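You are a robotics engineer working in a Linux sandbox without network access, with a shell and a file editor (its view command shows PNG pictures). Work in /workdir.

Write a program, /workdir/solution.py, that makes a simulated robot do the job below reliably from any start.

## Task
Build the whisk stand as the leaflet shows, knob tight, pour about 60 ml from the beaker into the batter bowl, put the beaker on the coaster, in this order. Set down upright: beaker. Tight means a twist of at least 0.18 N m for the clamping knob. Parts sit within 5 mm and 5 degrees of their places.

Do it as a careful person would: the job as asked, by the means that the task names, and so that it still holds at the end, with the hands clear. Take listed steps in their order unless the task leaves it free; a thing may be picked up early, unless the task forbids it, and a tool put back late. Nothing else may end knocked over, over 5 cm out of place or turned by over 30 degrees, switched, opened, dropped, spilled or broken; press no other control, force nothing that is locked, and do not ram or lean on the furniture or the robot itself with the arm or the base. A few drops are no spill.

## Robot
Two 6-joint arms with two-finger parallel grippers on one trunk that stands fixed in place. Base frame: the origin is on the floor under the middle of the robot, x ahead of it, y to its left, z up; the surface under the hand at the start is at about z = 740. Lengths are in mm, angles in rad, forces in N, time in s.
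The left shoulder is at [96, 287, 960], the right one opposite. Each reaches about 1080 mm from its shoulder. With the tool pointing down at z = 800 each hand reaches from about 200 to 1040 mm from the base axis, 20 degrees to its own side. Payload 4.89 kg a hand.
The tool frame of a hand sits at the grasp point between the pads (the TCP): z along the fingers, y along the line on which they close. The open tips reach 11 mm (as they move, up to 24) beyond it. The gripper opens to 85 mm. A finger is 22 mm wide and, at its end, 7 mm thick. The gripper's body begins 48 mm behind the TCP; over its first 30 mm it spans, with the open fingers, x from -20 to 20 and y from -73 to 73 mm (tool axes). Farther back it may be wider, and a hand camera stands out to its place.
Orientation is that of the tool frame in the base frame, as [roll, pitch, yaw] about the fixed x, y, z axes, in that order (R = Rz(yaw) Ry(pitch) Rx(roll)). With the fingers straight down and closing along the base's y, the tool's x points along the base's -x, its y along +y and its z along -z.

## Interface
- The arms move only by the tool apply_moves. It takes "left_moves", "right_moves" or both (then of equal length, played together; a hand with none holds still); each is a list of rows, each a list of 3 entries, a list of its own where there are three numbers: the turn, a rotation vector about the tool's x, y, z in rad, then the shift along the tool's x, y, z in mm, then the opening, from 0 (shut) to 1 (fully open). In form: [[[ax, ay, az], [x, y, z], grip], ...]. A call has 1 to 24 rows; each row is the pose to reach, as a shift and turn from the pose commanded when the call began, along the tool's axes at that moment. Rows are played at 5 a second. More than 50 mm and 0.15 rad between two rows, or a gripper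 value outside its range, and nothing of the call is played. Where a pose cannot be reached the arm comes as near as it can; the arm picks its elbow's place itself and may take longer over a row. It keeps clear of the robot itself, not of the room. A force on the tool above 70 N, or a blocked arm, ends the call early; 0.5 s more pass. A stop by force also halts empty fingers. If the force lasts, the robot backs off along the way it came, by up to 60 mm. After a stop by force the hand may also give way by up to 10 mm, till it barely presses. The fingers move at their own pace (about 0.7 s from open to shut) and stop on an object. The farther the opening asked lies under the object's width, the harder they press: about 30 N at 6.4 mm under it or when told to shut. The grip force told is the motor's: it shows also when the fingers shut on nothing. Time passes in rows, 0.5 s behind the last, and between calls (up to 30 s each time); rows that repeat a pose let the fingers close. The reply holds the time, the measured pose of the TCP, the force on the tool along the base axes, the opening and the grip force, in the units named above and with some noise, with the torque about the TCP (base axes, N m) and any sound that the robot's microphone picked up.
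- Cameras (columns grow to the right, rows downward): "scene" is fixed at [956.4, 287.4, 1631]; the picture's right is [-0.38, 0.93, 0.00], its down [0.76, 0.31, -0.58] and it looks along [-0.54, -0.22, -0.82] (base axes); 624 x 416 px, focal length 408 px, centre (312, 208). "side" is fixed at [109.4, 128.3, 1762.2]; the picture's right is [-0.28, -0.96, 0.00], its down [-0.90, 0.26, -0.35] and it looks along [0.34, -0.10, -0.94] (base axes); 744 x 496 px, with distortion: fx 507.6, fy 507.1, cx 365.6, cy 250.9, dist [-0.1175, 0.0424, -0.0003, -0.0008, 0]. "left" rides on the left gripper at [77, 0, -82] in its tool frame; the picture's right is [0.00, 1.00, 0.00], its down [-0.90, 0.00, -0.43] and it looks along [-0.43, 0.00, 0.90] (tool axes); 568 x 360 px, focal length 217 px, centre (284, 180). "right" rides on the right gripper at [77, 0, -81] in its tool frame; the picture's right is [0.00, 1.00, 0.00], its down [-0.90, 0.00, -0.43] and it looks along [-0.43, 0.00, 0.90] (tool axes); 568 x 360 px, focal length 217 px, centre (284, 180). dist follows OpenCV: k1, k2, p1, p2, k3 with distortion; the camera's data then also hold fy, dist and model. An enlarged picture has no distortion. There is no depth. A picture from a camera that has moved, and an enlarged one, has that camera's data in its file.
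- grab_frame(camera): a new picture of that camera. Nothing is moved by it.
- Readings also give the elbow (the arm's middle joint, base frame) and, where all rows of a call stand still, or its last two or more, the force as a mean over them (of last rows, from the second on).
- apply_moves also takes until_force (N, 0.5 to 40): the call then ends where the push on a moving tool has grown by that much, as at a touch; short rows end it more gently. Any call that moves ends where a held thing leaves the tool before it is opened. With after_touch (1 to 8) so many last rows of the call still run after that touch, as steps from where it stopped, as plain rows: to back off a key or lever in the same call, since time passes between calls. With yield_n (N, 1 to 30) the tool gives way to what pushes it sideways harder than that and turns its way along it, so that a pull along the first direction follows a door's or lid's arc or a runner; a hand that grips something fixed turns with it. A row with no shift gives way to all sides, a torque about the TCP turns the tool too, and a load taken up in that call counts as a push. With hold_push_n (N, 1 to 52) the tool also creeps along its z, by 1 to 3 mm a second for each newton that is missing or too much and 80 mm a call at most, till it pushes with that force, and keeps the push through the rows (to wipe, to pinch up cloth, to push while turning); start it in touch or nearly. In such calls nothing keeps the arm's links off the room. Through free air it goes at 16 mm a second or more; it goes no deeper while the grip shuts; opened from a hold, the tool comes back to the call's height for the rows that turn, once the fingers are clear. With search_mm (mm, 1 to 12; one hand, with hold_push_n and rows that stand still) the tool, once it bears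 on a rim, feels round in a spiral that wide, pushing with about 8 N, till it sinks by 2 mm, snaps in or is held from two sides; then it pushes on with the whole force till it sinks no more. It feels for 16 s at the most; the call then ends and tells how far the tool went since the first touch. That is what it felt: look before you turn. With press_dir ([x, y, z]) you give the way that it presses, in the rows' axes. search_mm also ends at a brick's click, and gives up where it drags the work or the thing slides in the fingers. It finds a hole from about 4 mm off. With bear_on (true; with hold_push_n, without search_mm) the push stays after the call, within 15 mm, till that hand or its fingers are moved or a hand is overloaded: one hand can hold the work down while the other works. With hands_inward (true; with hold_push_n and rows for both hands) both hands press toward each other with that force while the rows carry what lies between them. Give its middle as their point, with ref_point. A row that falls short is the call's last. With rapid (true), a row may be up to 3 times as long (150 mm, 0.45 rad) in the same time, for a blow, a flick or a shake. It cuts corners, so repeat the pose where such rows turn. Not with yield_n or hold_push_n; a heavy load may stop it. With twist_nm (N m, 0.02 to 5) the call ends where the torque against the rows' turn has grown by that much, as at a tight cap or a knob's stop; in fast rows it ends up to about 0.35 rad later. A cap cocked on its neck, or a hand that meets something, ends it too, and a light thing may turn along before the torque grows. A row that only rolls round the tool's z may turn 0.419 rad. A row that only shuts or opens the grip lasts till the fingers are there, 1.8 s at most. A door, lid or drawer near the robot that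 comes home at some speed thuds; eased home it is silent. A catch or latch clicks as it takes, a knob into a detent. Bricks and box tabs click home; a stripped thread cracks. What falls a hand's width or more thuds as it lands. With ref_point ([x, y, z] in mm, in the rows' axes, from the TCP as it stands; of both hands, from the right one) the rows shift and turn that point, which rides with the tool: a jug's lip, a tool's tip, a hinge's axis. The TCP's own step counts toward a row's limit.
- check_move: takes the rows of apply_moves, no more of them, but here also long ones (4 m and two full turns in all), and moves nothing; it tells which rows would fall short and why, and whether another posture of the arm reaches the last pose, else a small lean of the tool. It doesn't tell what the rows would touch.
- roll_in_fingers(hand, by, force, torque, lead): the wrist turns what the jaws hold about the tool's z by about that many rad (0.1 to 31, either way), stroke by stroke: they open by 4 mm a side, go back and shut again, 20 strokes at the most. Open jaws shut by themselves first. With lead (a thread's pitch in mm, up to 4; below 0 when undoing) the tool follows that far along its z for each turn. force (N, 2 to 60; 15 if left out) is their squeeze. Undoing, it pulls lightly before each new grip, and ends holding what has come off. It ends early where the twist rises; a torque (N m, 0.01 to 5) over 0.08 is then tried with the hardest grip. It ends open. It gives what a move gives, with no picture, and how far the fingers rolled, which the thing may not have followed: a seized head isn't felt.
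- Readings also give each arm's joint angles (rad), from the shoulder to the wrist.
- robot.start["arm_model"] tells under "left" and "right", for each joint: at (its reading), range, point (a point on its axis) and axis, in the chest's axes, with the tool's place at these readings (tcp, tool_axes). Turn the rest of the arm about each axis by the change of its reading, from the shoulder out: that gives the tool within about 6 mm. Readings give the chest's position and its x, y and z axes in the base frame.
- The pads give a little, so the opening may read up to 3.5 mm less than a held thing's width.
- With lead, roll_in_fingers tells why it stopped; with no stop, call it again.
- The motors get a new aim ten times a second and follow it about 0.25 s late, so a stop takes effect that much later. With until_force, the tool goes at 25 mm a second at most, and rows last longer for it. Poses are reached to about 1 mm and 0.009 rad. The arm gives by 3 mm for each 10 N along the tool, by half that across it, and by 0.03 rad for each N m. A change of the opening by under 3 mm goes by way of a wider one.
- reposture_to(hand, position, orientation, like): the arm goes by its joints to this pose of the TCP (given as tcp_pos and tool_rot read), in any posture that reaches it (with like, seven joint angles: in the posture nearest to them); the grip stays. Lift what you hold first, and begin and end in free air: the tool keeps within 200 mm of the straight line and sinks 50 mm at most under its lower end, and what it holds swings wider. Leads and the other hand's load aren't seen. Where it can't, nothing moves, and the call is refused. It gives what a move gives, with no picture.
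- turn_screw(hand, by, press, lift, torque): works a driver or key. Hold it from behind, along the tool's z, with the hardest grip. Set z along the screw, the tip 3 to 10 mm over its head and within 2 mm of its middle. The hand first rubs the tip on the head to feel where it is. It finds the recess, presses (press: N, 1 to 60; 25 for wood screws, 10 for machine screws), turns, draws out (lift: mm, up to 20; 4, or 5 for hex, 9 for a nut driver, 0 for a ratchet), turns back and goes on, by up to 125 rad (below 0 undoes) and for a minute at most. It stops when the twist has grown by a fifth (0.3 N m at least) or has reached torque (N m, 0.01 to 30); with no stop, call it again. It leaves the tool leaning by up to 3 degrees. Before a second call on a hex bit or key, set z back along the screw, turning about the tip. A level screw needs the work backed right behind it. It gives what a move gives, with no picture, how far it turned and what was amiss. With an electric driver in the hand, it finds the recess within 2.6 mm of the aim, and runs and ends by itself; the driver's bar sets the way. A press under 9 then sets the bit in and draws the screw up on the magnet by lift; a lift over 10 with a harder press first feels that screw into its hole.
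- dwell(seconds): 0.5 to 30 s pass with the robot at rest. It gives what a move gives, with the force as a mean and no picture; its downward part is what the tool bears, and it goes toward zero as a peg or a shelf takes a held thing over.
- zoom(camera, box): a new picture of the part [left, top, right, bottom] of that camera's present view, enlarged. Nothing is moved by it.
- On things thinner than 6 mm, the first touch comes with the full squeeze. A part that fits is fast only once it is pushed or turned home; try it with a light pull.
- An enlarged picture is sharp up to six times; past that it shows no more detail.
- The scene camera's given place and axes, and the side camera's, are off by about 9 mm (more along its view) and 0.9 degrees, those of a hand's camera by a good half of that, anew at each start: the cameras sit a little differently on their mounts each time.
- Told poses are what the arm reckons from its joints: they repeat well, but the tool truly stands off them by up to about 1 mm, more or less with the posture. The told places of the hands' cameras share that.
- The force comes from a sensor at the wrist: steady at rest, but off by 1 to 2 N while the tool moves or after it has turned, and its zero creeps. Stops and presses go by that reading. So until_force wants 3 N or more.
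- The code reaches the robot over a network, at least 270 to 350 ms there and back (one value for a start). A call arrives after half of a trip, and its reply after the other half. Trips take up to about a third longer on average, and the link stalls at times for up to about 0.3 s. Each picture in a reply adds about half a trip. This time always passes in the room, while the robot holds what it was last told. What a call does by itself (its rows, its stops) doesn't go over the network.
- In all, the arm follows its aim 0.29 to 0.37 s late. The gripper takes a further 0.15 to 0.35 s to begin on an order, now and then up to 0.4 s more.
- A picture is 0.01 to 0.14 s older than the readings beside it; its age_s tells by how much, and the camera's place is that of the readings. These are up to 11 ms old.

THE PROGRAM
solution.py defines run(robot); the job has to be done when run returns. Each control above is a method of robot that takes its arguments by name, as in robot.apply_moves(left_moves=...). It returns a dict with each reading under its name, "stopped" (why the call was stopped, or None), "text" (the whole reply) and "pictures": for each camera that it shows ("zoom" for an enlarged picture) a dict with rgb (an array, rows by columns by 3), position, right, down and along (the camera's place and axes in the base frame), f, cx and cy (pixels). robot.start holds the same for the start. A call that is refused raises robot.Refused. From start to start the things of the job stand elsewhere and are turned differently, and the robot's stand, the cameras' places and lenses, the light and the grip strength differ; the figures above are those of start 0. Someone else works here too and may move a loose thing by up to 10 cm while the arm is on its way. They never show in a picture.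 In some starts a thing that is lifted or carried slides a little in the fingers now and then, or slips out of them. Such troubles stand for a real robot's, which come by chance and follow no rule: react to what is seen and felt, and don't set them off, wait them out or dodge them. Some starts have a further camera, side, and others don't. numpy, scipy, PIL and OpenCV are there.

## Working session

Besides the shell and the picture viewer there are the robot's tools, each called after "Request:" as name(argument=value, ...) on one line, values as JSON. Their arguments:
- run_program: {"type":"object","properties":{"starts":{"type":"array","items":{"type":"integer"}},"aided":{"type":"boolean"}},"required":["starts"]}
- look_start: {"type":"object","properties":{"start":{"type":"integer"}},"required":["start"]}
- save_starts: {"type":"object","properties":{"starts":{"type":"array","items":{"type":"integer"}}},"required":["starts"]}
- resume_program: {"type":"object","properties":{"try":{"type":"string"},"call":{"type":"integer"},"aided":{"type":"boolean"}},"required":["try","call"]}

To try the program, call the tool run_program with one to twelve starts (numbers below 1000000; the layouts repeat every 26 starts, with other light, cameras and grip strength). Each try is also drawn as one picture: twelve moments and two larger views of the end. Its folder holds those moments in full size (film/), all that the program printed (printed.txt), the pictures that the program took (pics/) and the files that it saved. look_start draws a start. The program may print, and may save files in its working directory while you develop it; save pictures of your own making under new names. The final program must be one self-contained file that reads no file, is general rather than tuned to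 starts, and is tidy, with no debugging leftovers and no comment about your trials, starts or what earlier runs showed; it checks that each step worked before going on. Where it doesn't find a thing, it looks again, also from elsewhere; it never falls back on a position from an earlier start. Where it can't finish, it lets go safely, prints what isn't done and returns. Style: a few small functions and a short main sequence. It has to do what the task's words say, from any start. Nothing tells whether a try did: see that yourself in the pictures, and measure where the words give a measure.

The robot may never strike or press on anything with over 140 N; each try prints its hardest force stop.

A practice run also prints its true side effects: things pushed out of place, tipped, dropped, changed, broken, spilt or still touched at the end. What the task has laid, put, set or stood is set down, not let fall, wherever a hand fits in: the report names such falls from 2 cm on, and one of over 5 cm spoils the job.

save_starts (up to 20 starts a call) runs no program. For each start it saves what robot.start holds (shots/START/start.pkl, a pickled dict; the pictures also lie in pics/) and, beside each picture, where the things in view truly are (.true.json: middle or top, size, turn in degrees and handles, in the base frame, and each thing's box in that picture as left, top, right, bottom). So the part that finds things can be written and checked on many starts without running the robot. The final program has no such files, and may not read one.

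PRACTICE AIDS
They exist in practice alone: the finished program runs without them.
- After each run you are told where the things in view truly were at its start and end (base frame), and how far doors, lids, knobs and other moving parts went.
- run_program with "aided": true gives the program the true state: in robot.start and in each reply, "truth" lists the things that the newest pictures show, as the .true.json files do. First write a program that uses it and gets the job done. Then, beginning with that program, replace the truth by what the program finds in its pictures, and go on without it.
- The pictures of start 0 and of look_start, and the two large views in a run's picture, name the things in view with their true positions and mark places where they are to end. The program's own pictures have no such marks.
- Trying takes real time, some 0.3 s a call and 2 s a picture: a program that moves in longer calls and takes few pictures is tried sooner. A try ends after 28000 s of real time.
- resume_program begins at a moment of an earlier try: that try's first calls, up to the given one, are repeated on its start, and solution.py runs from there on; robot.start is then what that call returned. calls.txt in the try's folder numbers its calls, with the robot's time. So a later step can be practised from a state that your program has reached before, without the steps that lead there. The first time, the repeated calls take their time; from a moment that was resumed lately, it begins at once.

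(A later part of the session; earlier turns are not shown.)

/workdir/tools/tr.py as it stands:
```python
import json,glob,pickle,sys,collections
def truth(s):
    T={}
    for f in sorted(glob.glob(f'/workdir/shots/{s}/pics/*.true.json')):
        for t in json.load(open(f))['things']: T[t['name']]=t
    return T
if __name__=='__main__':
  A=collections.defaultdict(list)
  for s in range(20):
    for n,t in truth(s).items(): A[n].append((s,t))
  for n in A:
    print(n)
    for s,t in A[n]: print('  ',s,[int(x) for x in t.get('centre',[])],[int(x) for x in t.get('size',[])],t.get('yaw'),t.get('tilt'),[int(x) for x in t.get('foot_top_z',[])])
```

View /workdir/tmp/a.png

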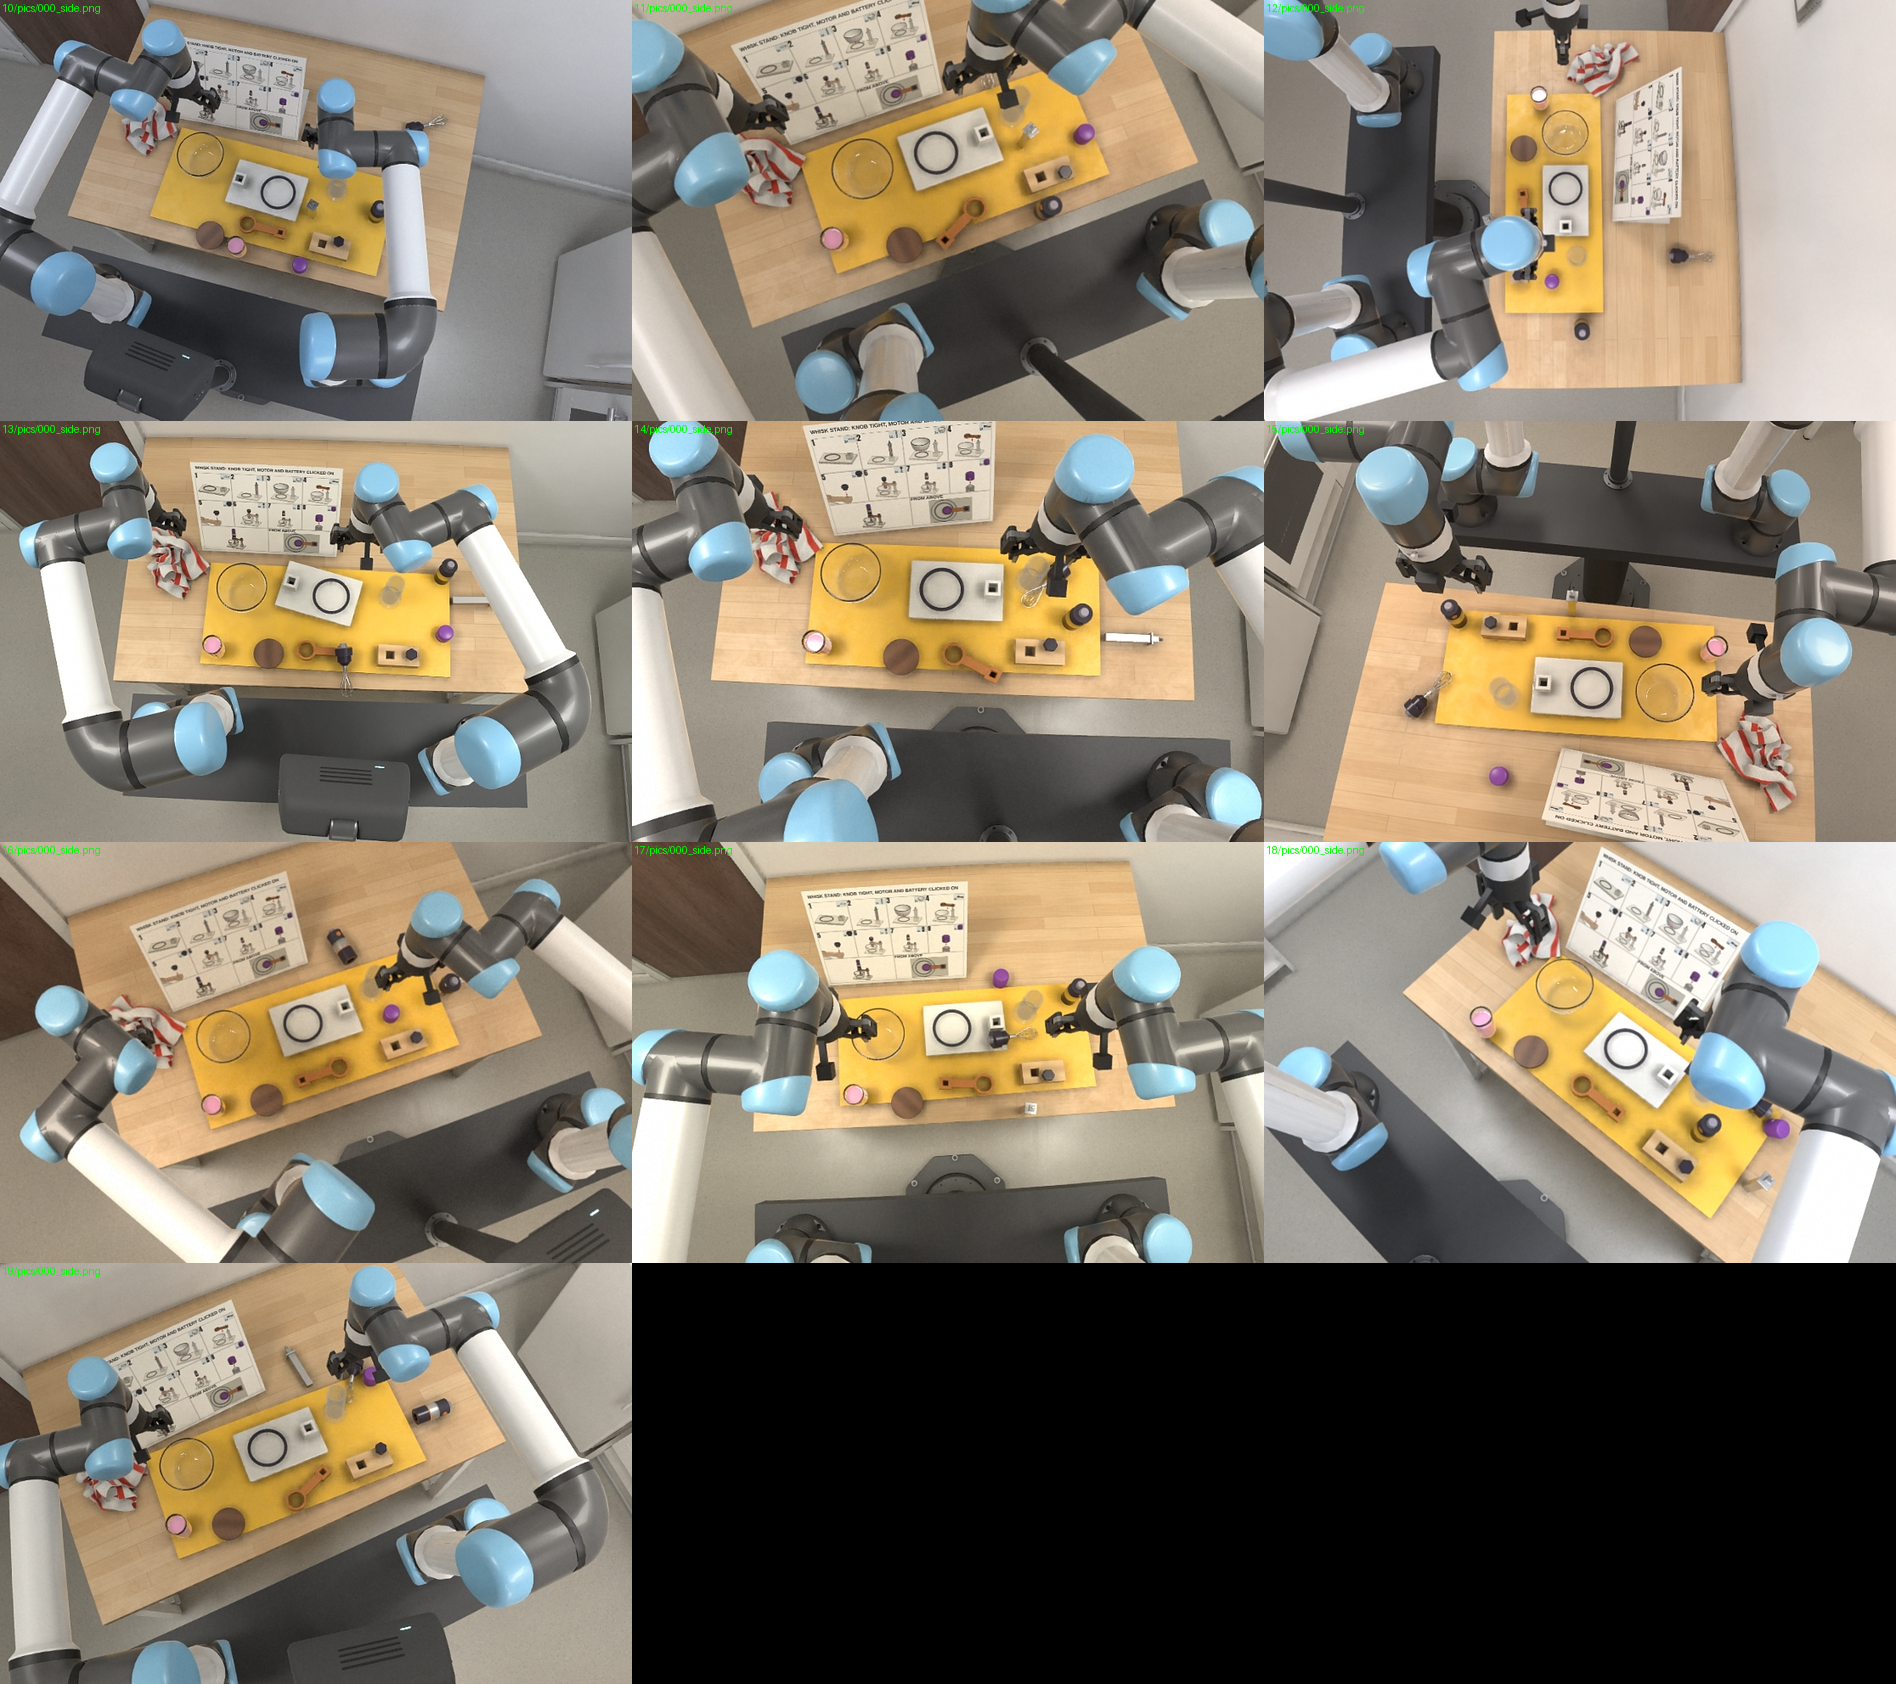

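View /workdir/tmp/b.png

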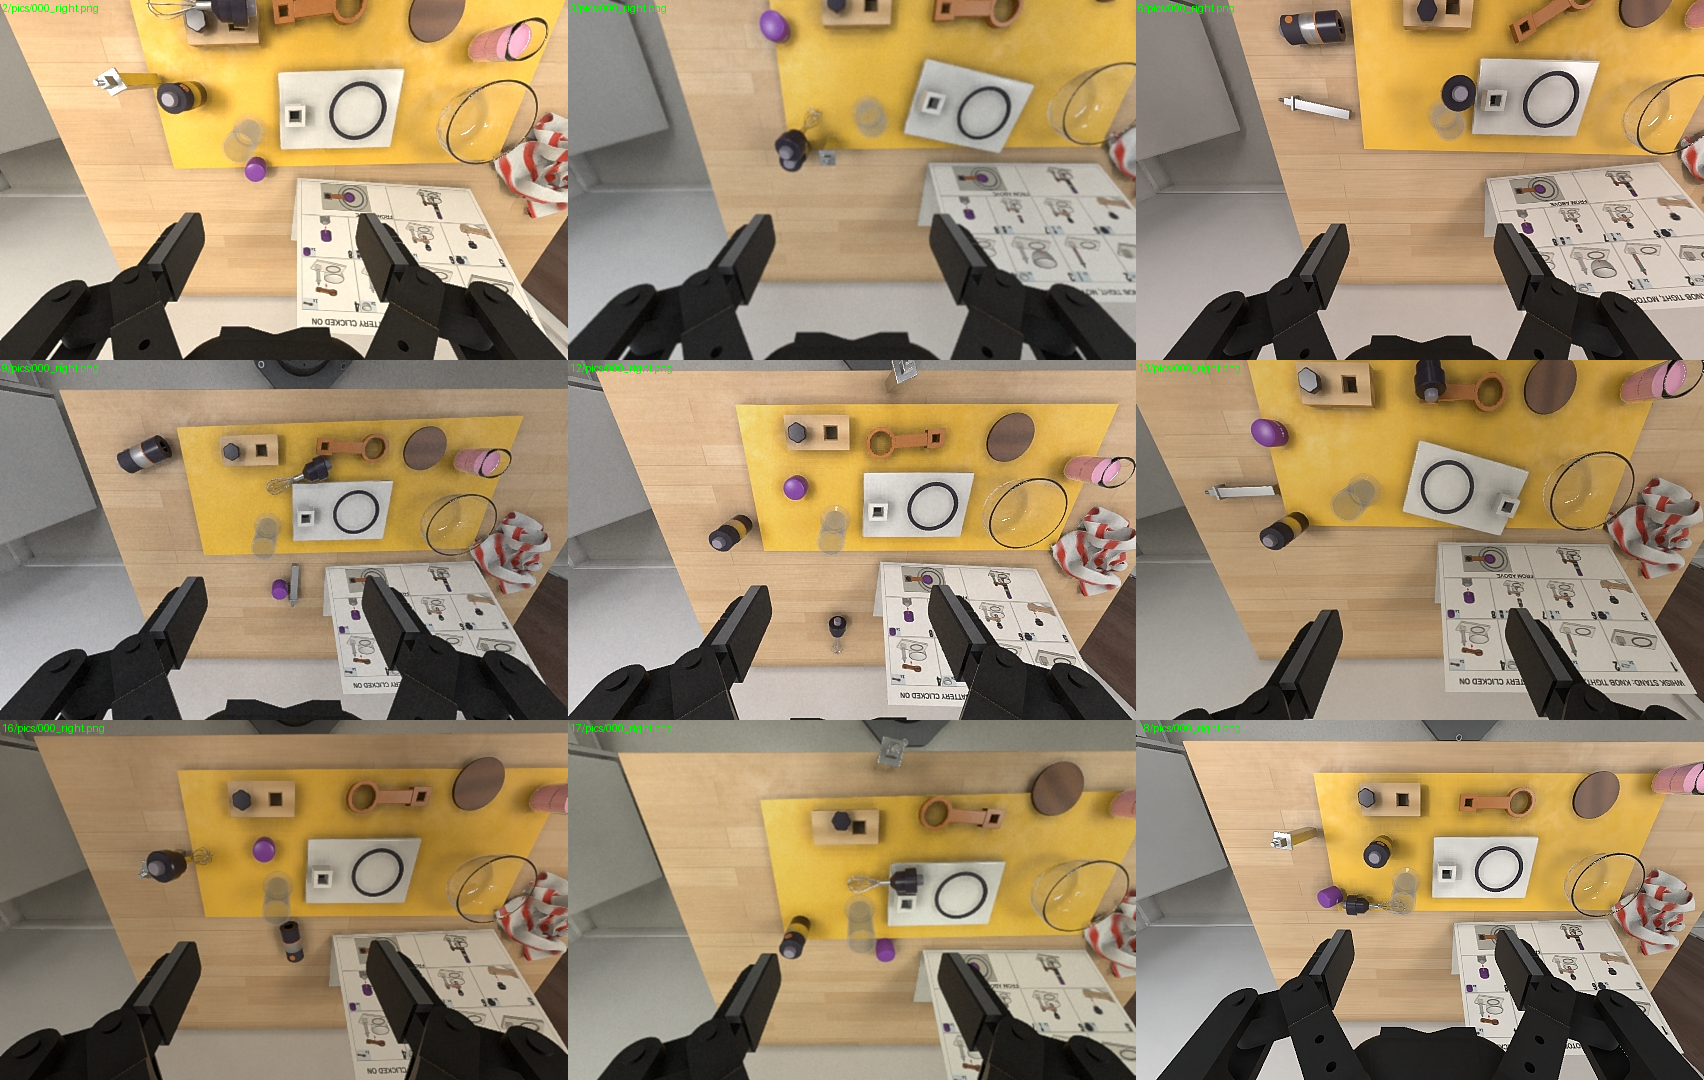

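Request:
save_starts(starts=[26,28,29,32,39,42,43,54,55,58,65,68,1043,1046])

```text
shots/26: start.pkl, pics/000_scene.true.json, pics/000_right.true.json, pics/000_left.true.json, pics/000_side.true.json
shots/28: start.pkl, pics/000_scene.true.json, pics/000_right.true.json, pics/000_left.true.json, pics/000_side.true.json
shots/29: start.pkl, pics/000_scene.true.json, pics/000_right.true.json, pics/000_left.true.json, pics/000_side.true.json
shots/32: start.pkl, pics/000_scene.true.json, pics/000_right.true.json, pics/000_left.true.json, pics/000_side.true.json
shots/39: start.pkl, pics/000_scene.true.json, pics/000_right.true.json, pics/000_left.true.json, pics/000_side.true.json
shots/42: start.pkl, pics/000_scene.true.json, pics/000_right.true.json, pics/000_left.true.json, pics/000_side.true.json
shots/43: start.pkl, pics/000_scene.true.json, pics/000_right.true.json, pics/000_left.true.json, pics/000_side.true.json
shots/54: start.pkl, pics/000_scene.true.json, pics/000_right.true.json, pics/000_left.true.json, pics/000_side.true.json
shots/55: start.pkl, pics/000_scene.true.json, pics/000_right.true.json, pics/000_left.true.json, pics/000_side.true.json
shots/58: start.pkl, pics/000_scene.true.json, pics/000_right.true.json, pics/000_left.true.json, pics/000_side.true.json
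shots/65: start.pkl, pics/000_scene.true.json, pics/000_right.true.json, pics/000_left.true.json, pics/000_side.true.json
shots/68: start.pkl, pics/000_scene.true.json, pics/000_right.true.json, pics/000_left.true.json, pics/000_side.true.json
shots/1043: start.pkl, pics/000_scene.true.json, pics/000_right.true.json, pics/000_left.true.json, pics/000_side.true.json
shots/1046: start.pkl, pics/000_scene.true.json, pics/000_right.true.json, pics/000_left.true.json, pics/000_side.true.json
```

```bash
cd /workdir; python3 - <<'EOF'
import pickle,numpy as np,sys
sys.path.insert(0,'tools')
from tr import truth
from scipy.spatial.transform import Rotation as Ro
np.set_printoptions(precision=2,suppress=True,linewidth=200)
for s in list(range(20))+[26, 28, 29, 32, 39, 42, 43, 54, 55, 58, 65, 68, 1043, 1046]:
    d=pickle.load(open(f'shots/{s}/start.pkl','rb'))
    o=[]
    for h in('left','right'):
        p=d['pictures'][h];R=Ro.from_euler('xyz',d[h+'_tool_rot']).as_matrix()
        o+=[np.round(R.T@(p['position']-d[h+'_tcp_pos'])),R.T@p['along']]
    T=truth(s)
    print(s,s%26,*o,'side' in d['pictures'], (T['geared whisk']['centre'],T['geared whisk']['tilt'],T['whisk stand foot']['centre'],T['steel column']['centre'],np.round(d['pictures']['scene']['position'])) if s>20 else '')
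print({k:v for k,v in p.items() if k!='rgb'})
EOF
cat runs/001_start0/calls.txt | head -5
```

```text
0 0 [ 77.  -0. -82.] [-0.43 -0.    0.9 ] [ 77.  -0. -81.] [-0.43 -0.    0.9 ] True 
1 1 [ 77.  -0. -82.] [-0.43  0.    0.9 ] [ 77.  -0. -81.] [-0.43 -0.    0.9 ] True 
2 2 [ 76.   0. -82.] [-0.43 -0.    0.9 ] [ 76.  -0. -81.] [-0.43  0.    0.9 ] True 
3 3 [ 77.  -0. -82.] [-0.43 -0.    0.9 ] [ 78.   0. -81.] [-0.43 -0.    0.9 ] True 
4 4 [ 77.   0. -82.] [-0.43  0.    0.9 ] [ 77.   0. -81.] [-0.43  0.    0.9 ] True 
5 5 [ 77.   0. -81.] [-0.43  0.    0.9 ] [ 77.   0. -81.] [-0.43  0.    0.9 ] True 
6 6 [ 77.  -0. -82.] [-0.43 -0.    0.9 ] [ 77.  -0. -81.] [-0.43  0.    0.9 ] True 
7 7 [ 77.  -0. -82.] [-0.43 -0.    0.9 ] [ 77.  -0. -81.] [-0.43 -0.    0.9 ] True 
8 8 [ 77.  -0. -82.] [-0.43  0.    0.9 ] [ 77.   0. -81.] [-0.43 -0.    0.9 ] True 
9 9 [ 77.  -0. -82.] [-0.43 -0.    0.9 ] [ 77.   0. -81.] [-0.43 -0.    0.9 ] True 
10 10 [ 77.   1. -82.] [-0.43 -0.    0.9 ] [ 76.   0. -81.] [-0.43  0.    0.9 ] True 
11 11 [ 77.   0. -82.] [-0.43 -0.    0.9 ] [ 77.  -0. -81.] [-0.43 -0.    0.9 ] True 
12 12 [ 77.  -0. -82.] [-0.43  0.    0.9 ] [ 77.   0. -81.] [-0.43  0.    0.9 ] True 
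13 13 [ 77.   0. -82.] [-0.43  0.    0.9 ] [ 76.   0. -81.] [-0.43  0.    0.9 ] True 
14 14 [ 77.   0. -82.] [-0.43  0.    0.9 ] [ 76.  -0. -81.] [-0.43  0.    0.9 ] True 
15 15 [ 77.  -0. -82.] [-0.43 -0.    0.9 ] [ 78.  -0. -81.] [-0.43 -0.    0.9 ] True 
16 16 [ 77.   0. -82.] [-0.43 -0.    0.9 ] [ 76.   1. -81.] [-0.43 -0.    0.9 ] True 
17 17 [ 77.  -0. -82.] [-0.43  0.    0.9 ] [ 77.  -1. -81.] [-0.43 -0.    0.9 ] True 
18 18 [ 77.  -0. -82.] [-0.43  0.    0.9 ] [ 77.  -1. -80.] [-0.43  0.    0.9 ] True 
19 19 [ 77.   0. -82.] [-0.43  0.    0.9 ] [ 77.   0. -81.] [-0.43  0.    0.9 ] True 
26 0 [ 76.  -0. -82.] [-0.43  0.    0.9 ] [ 77.  -0. -81.] [-0.43  0.    0.9 ] True ([734.0, -56.0, 763.0], 86, [558.0, 61.0, 774.0], [406.0, -58.0, 823.0], array([ 123.,  725., 1462.]))
28 2 [ 77.   0. -82.] [-0.43 -0.    0.9 ] [ 76.   0. -81.] [-0.43  0.    0.9 ] True ([303.0, -171.0, 815.0], 95, [463.0, 57.0, 774.0], [405.0, -302.0, 823.0], array([  65.,  693., 1508.]))
29 3 [ 77.   0. -82.] [-0.43 -0.    0.9 ] [ 76.   0. -81.] [-0.43 -0.    0.9 ] True ([572.0, -376.0, 819.0], 25, [541.0, -33.0, 774.0], [612.0, -325.0, 823.0], array([ 118., -757., 1498.]))
32 6 [ 77.  -0. -82.] [-0.43 -0.    0.9 ] [ 77.  -0. -81.] [-0.43  0.    0.9 ] True ([492.0, -231.0, 832.0], 3, [510.0, -55.0, 774.0], [523.0, -518.0, 753.0], array([  83.,  377., 1648.]))
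39 13 [ 77.   0. -82.] [-0.43  0.    0.9 ] [ 77.  -0. -81.] [-0.43  0.    0.9 ] True ([254.0, -47.0, 776.0], 71, [490.0, 33.0, 774.0], [485.0, -448.0, 753.0], array([  24., -743., 1587.]))
42 16 [ 77.  -0. -82.] [-0.43  0.    0.9 ] [ 77.  -0. -81.] [-0.43 -0.    0.9 ] True ([513.0, -233.0, 823.0], 15, [561.0, 117.0, 774.0], [520.0, -281.0, 815.0], array([  25.,  741., 1423.]))
43 17 [ 77.  -0. -82.] [-0.43 -0.    0.9 ] [ 77.   1. -81.] [-0.43 -0.    0.9 ] True ([587.0, -173.0, 780.0], 77, [625.0, -38.0, 774.0], [376.0, -185.0, 815.0], array([  53.,  608., 1451.]))
54 2 [ 77.   0. -82.] [-0.43 -0.    0.9 ] [ 77.   0. -81.] [-0.43 -0.    0.9 ] True ([303.0, -171.0, 815.0], 95, [463.0, 57.0, 774.0], [405.0, -302.0, 823.0], array([ -94., -636., 1427.]))
55 3 [ 77.  -0. -82.] [-0.43 -0.    0.9 ] [ 78.  -0. -81.] [-0.43 -0.    0.9 ] True ([572.0, -376.0, 819.0], 25, [541.0, -33.0, 774.0], [612.0, -325.0, 823.0], array([  67.,  386., 1717.]))
58 6 [ 77.   0. -82.] [-0.43  0.    0.9 ] [ 76.   0. -81.] [-0.43  0.    0.9 ] True ([492.0, -231.0, 832.0], 3, [510.0, -55.0, 774.0], [523.0, -518.0, 753.0], array([   24., -1237.,  1599.]))
65 13 [ 76.   0. -82.] [-0.43 -0.    0.9 ] [ 76.  -1. -81.] [-0.43 -0.    0.9 ] True ([254.0, -47.0, 776.0], 71, [490.0, 33.0, 774.0], [485.0, -448.0, 753.0], array([ 217.,  824., 1428.]))
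68 16 [ 77.  -0. -82.] [-0.43  0.    0.9 ] [ 77.   0. -81.] [-0.43  0.    0.9 ] True ([513.0, -233.0, 823.0], 15, [561.0, 117.0, 774.0], [520.0, -281.0, 815.0], array([  66.,  718., 1461.]))
1043 3 [ 77.  -0. -82.] [-0.43 -0.    0.9 ] [ 78.   0. -81.] [-0.43  0.    0.9 ] True ([572.0, -376.0, 819.0], 25, [541.0, -33.0, 774.0], [612.0, -325.0, 823.0], array([  93.,  805., 1831.]))
1046 6 [ 77.   0. -82.] [-0.43 -0.    0.9 ] [ 76.   1. -81.] [-0.43 -0.    0.9 ] True ([492.0, -231.0, 832.0], 3, [510.0, -55.0, 774.0], [523.0, -518.0, 753.0], array([   -1., -1216.,  1591.]))
{'position': array([ 439.6, -218.1, 1242.3]), 'right': array([ 0.,  1., -0.]), 'down': array([ 0.9 , -0.  ,  0.43]), 'along': array([ 0.43, -0.  , -0.9 ]), 'f': 217.1, 'cx': 284.0, 'cy': 180.0, 'age_s': 0.096}
1 0.2 s zoom
2 1.0 s zoom
3 1.8 s zoom
4 2.6 s zoom
5 3.4 s zoom
```

```bash
cd /workdir; cat > solution.py <<'EOF'
import numpy as np, json, pickle, time, os, sys
from scipy.spatial.transform import Rotation as Ro
def pose(r,h):
    T=np.eye(4);T[:3,:3]=Ro.from_euler('xyz',r[h+'_tool_rot']).as_matrix();T[:3,3]=r[h+'_tcp_pos'];return T
def run(robot):
    print(os.getcwd(),os.cpu_count(),sys.version,[a for a in dir(robot) if not a.startswith('_')])
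    t=time.time();a=np.random.rand(1000,1000);a@a;np.sort(a.ravel());print('cpu',time.time()-t)
    cur={h:pose(robot.start,h) for h in('left','right')}
    views=[]
    def move(h,T,g=1):
        D=np.linalg.inv(cur[h])@T;rv=Ro.from_matrix(D[:3,:3]).as_rotvec()
        n=int(max(np.linalg.norm(rv)/.14,np.linalg.norm(D[:3,3])/45))+1
        t=time.time()
        r=robot.apply_moves(**{h+'_moves':[[(rv*k/n).tolist(),(D[:3,3]*k/n).tolist(),g] for k in range(1,n+1)]})
        cur[h]=T
        print('move',n,round(time.time()-t,2),r['clock'],list(r['pictures']),r['stopped'],np.round(pose(r,h)[:3,3]-T[:3,3],1),np.round(Ro.from_matrix(pose(r,h)[:3,:3]@T[:3,:3].T).as_rotvec(),4))
        return r
    def lookpose(target,dist,yaw,tilt):
        # camera looks at target; tilt=0: camera straight down
        R=(Ro.from_euler('z',yaw)*Ro.from_euler('y',np.pi+0.444-tilt)).as_matrix()
        al=R@np.array([-.43,0,.903]);c=np.array(target)-dist*al
        T=np.eye(4);T[:3,:3]=R;T[:3,3]=c-R@np.array([77,0,-81]);return T
    def shot(h,tag):
        t=time.time();r=robot.grab_frame(camera=h);p=dict(r['pictures'][h]);p['tag']=tag;p['cam']=h;views.append(p);print('grab',round(time.time()-t,2),list(r));return p
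    def zoom(h,p,pt,rad,tag):
        d=np.array(pt)-p['position'];z=d@p['along'];u=p['cx']+p['f']*(d@p['right'])/z;v=p['cy']+p['f']*(d@p['down'])/z
        b=max(30,rad*p['f']/z);a=b*568/360
        if not(0<u<568 and 0<v<360):return
        u=np.clip(u,a,568-a);v=np.clip(v,b,360-b)
        t=time.time();r=robot.zoom(camera=h,box=[int(u-a),int(v-b),int(u+a),int(v+b)]);q=dict(r['pictures']['zoom']);q['tag']=tag;q['cam']=h;views.append(q);print('zoom',round(time.time()-t,2))
    things={'foot':([558,61,774],130),'socket':([559,-20,790],40),'column':([406,-58,823],85),'coltop':([406,-58,880],35),'arm':([418,92,758],80),'knob':([412,-182,797],30),'motor':([418,-277,804],65),'batt':([534,-321,767],40),'holder':([595,-121,813],80),'whisk':([734,-56,763],85)}
    first=True
    for tg,d,yaw,tilt in [([520,-100,770],450,0,0.1),([520,-100,770],450,1.5,0.6),([520,-100,770],450,0,0.6),([480,-100,770],450,-1.5,0.6),([470,-130,770],430,-2.6,0.5)]:
        r=move('right',lookpose(tg,d,yaw,tilt))
        if first: print(r['text']);first=False
        p=shot('right','wide')
        for n,(pt,rad) in things.items(): zoom('right',p,pt,rad,n)
    things={'bowl':([590,293,787],90),'beaker':([386,346,791],60),'coaster':([415,237,753],55)}
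    move('right',lookpose([500,-400,770],450,-1,.44))
    for tg,d,yaw,tilt in [([480,300,770],420,0,0.1),([480,300,770],400,1.5,0.6),([480,300,770],400,0,0.7),([480,300,770],400,-1.5,0.9)]:
        r=move('left',lookpose(tg,d,yaw,tilt))
        p=shot('left','wide')
        for n,(pt,rad) in things.items(): zoom('left',p,pt,rad,n)
    pickle.dump(views,open('views.pkl','wb'))
EOF
```

```text
(no output)
```

Request:
run_program(starts=[0])

```text
start 0: the program ran to its end; ended at 66 s after 81 calls; force stops 0; side effects: none; picture: runs/004_start0/film.png
truly, at the start (base frame, mm): whisk stand foot middle [558.0, 61.0, 774.0], turned -89.0 degrees; steel column middle [406.0, -58.0, 823.0], turned 108.0 degrees; batter bowl middle [590.0, 293.0, 787.0], turned -114.0 degrees; holder arm middle [418.0, 92.0, 758.0], turned -92.0 degrees; geared whisk middle [734.0, -56.0, 763.0], turned 178.0 degrees; clamping knob middle [412.0, -182.0, 797.0], turned -89.0 degrees; blender motor middle [418.0, -277.0, 804.0], turned -54.0 degrees; battery pack middle [534.0, -321.0, 767.0], turned -155.0 degrees; beaker middle [386.0, 346.0, 791.0], turned 73.0 degrees; coaster middle [415.0, 237.0, 753.0], turned -89.0 degrees; whisk holder middle [595.0, -121.0, 813.0], turned -89.0 degrees; column rest middle [411.0, -149.0, 766.0], turned -89.0 degrees; tea towel middle [685.0, 547.0, 761.0], its own corners [[803.0, 566.0, 741.0], [676.0, 620.0, 741.0], [618.0, 479.0, 741.0], [644.0, 436.0, 741.0]], 22% lying open; yellow backdrop board middle [518.0, 63.0, 744.0], turned -89.0 degrees
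truly, at the end (base frame, mm): whisk stand foot middle [558.0, 61.0, 774.0], turned -89.0 degrees; steel column middle [406.0, -58.0, 823.0], turned 108.0 degrees; batter bowl middle [590.0, 293.0, 787.0], turned -114.0 degrees; holder arm middle [418.0, 92.0, 758.0], turned -92.0 degrees; geared whisk middle [734.0, -56.0, 763.0], turned 178.0 degrees; clamping knob middle [412.0, -182.0, 797.0], turned -89.0 degrees; blender motor middle [418.0, -277.0, 804.0], turned -54.0 degrees; battery pack middle [534.0, -321.0, 767.0], turned -155.0 degrees; beaker middle [386.0, 346.0, 791.0], turned 73.0 degrees; coaster middle [415.0, 237.0, 753.0], turned -89.0 degrees; tea towel middle [685.0, 547.0, 761.0], its own corners [[803.0, 566.0, 741.0], [676.0, 620.0, 741.0], [618.0, 479.0, 741.0], [644.0, 436.0, 741.0]], 22% lying open; column rest middle [411.0, -149.0, 766.0], turned -89.0 degrees; whisk holder middle [595.0, -121.0, 813.0], turned -89.0 degrees
 1.5 [] None [0.1 0.1 0.2] [0.0015 0.     0.0031]
clock: 1.5
left_tcp_pos: [526.6, 406.7, 1120.3]
left_tool_rot: [-3.142, 0.002, 3.14]
left_wrist_force: [-0.4, -0.2, -0.1]
left_moment: [0.03, -0.06, 0.0]
left_opening: 85.1
left_gripper_force: 0.0
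left_joint angles: [-0.264, -0.106, 0.0, 1.728, 1.623, 1.569, -0.265]
left_elbow: [18.1, 402.0, 1383.2]
right_tcp_pos: [520.2, -99.9, 1115.8]
right_tool_rot: [3.14, -0.344, -3.138]
right_wrist_force: [0.6, 0.7, 0.5]
right_moment: [-0.1, 0.09, 0.04]
right_opening: 85.1
right_gripper_force: 0.1
right_joint angles: [0.319, 0.305, 0.0, 1.237, 1.216, 1.464, 0.298]
right_elbow: [178.9, -373.1, 1364.9]
right joints allow a turn about the tool's z of: [2.618, -3.316]
chest position: [-0.1, -0.2, 960.1]
chest axes: [[1.0, 0.0, 0.0], [0.0, 1.0, 0.0], [0.0, 0.0, 1.0]]
grab 1.21 ['stopped', 'text', 'taken', 'pictures']
zoom 1.04
zoom 1.13
zoom 1.24
zoom 0.91
zoom 1.34
zoom 1.02
zoom 1.12
zoom 0.96
zoom 0.78
zoom 0.83
move 12 2.73 10.7 [] None [-0.2  0.4 -0.1] [ 0.0031  0.0014 -0.0002]
grab 1.66 ['stopped', 'text', 'taken', 'pictures']
zoom 0.86
zoom 0.86
zoom 1.05
zoom 0.87
zoom 0.85
zoom 0.94
zoom 0.89
zoom 0.94
zoom 0.88
zoom 0.97
move 11 2.4 19.6 [] None [-0.4  0.1 -0.1] [-0.0035 -0.001  -0.0002]
grab 1.1 ['stopped', 'text', 'taken', 'pictures']
zoom 1.22
zoom 0.81
zoom 0.94
zoom 1.11
zoom 0.95
zoom 0.9
zoom 1.05
zoom 0.91
zoom 1.02
zoom 0.75
move 11 2.7 28.5 [] None [ 0.2 -0.2 -0.1] [-0.0032  0.0023  0.002 ]
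grab 1.57 ['stopped', 'text', 'taken', 'pictures']
zoom 0.99
zoom 0.88
zoom 0.94
zoom 1.01
zoom 0.9
zoom 0.91
zoom 0.77
zoom 0.92
zoom 0.95
zoom 1.03
move 8 3.22 36.8 [] None [-0.3 -0.4  0. ] [ 0.0008  0.0017 -0.0017]
grab 1.21 ['stopped', 'text', 'taken', 'pictures']
zoom 1.08
zoom 1.06
zoom 1.05
zoom 1.15
zoom 0.95
zoom 1.0
zoom 0.98
zoom 1.01
zoom 1.05
zoom 1.0
move 12 3.27 46.0 [] None [ 0.1  0.3 -0.6] [ 0.0061 -0.0003 -0.0016]
move 3 1.95 47.7 [] None [-0.3  0.  -0.1] [ 0.0072 -0.004  -0.002 ]
grab 1.09 ['stopped', 'text', 'taken', 'pictures']
zoom 0.94
zoom 1.21
zoom 0.96
move 12 3.58 53.1 [] None [-0.2 -0.4  0.2] [ 0.0009 -0.0016  0.0013]
grab 1.48 ['stopped', 'text', 'taken', 'pictures']
zoom 1.0
zoom 0.97
zoom 0.77
move 11 3.43 58.4 [] None [-0.3  0.5 -0.4] [ 0.0004 -0.001   0.0017]
grab 1.67 ['stopped', 'text', 'taken', 'pictures']
zoom 1.01
zoom 0.84
zoom 0.81
move 11 2.58 63.7 [] None [-0.   0.4  0.2] [-0.0031  0.0012 -0.0003]
grab 1.78 ['stopped', 'text', 'taken', 'pictures']
zoom 1.2
zoom 0.97
zoom 0.99
```

```bash
cd /workdir; ls runs; grep -v '^zoom' runs/002*/printed.txt; grep '^zoom' runs/002*/printed.txt | tr '\n' ' '; df -h . | tail -1; du -sh runs/*
```

```text
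001_start0
004_start0
/dev/vda        252G  1.6G   80G   2% /
21M	runs/001_start0
69M	runs/004_start0grep: runs/002*/printed.txt: No such file or directory
grep: runs/002*/printed.txt: No such file or directory
```

```bash
cd /workdir; head -3 runs/004*/printed.txt; cat > tools/show.py <<'EOF'
import pickle,sys,numpy as np,cv2
def mont(ims,out,cols=3,sc=1):
    ims=[cv2.resize(i,None,fx=sc,fy=sc,interpolation=cv2.INTER_AREA if sc<1 else cv2.INTER_CUBIC) if sc!=1 else i for i in ims]
    h=max(i.shape[0] for i in ims);w=max(i.shape[1] for i in ims)
    M=np.zeros((h*((len(ims)+cols-1)//cols),w*min(cols,len(ims)),3),np.uint8)
    for k,i in enumerate(ims): M[k//cols*h:k//cols*h+i.shape[0],k%cols*w:k%cols*w+i.shape[1]]=i if i.ndim==3 else i[...,None]
    cv2.imwrite(out,M[...,::-1])
if __name__=='__main__':
    V=pickle.load(open(sys.argv[1],'rb'))
    ims=[]
    for t in sys.argv[3:]:
      for k,v in enumerate(V):
        if v['tag']==t or str(k)==t:
            i=v['rgb'].copy();cv2.putText(i,str(k),(3,14),0,.5,(0,255,0));ims.append(i)
    mont(ims,sys.argv[2])
EOF
python3 tools/show.py runs/004*/views.pkl tmp/a.png column coltop motor; python3 tools/show.py runs/004*/views.pkl tmp/b.png bowl beaker knob 
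```

```text
/workdir/runs/004_start0 2 3.13.15 (main, Aug  5 2026, 12:25:43) [GCC 15.3.0] ['Refused', 'start']
cpu 0.050548553466796875
move 3 1.55 1.5 [] None [0.1 0.1 0.2] [0.0015 0.     0.0031]
```

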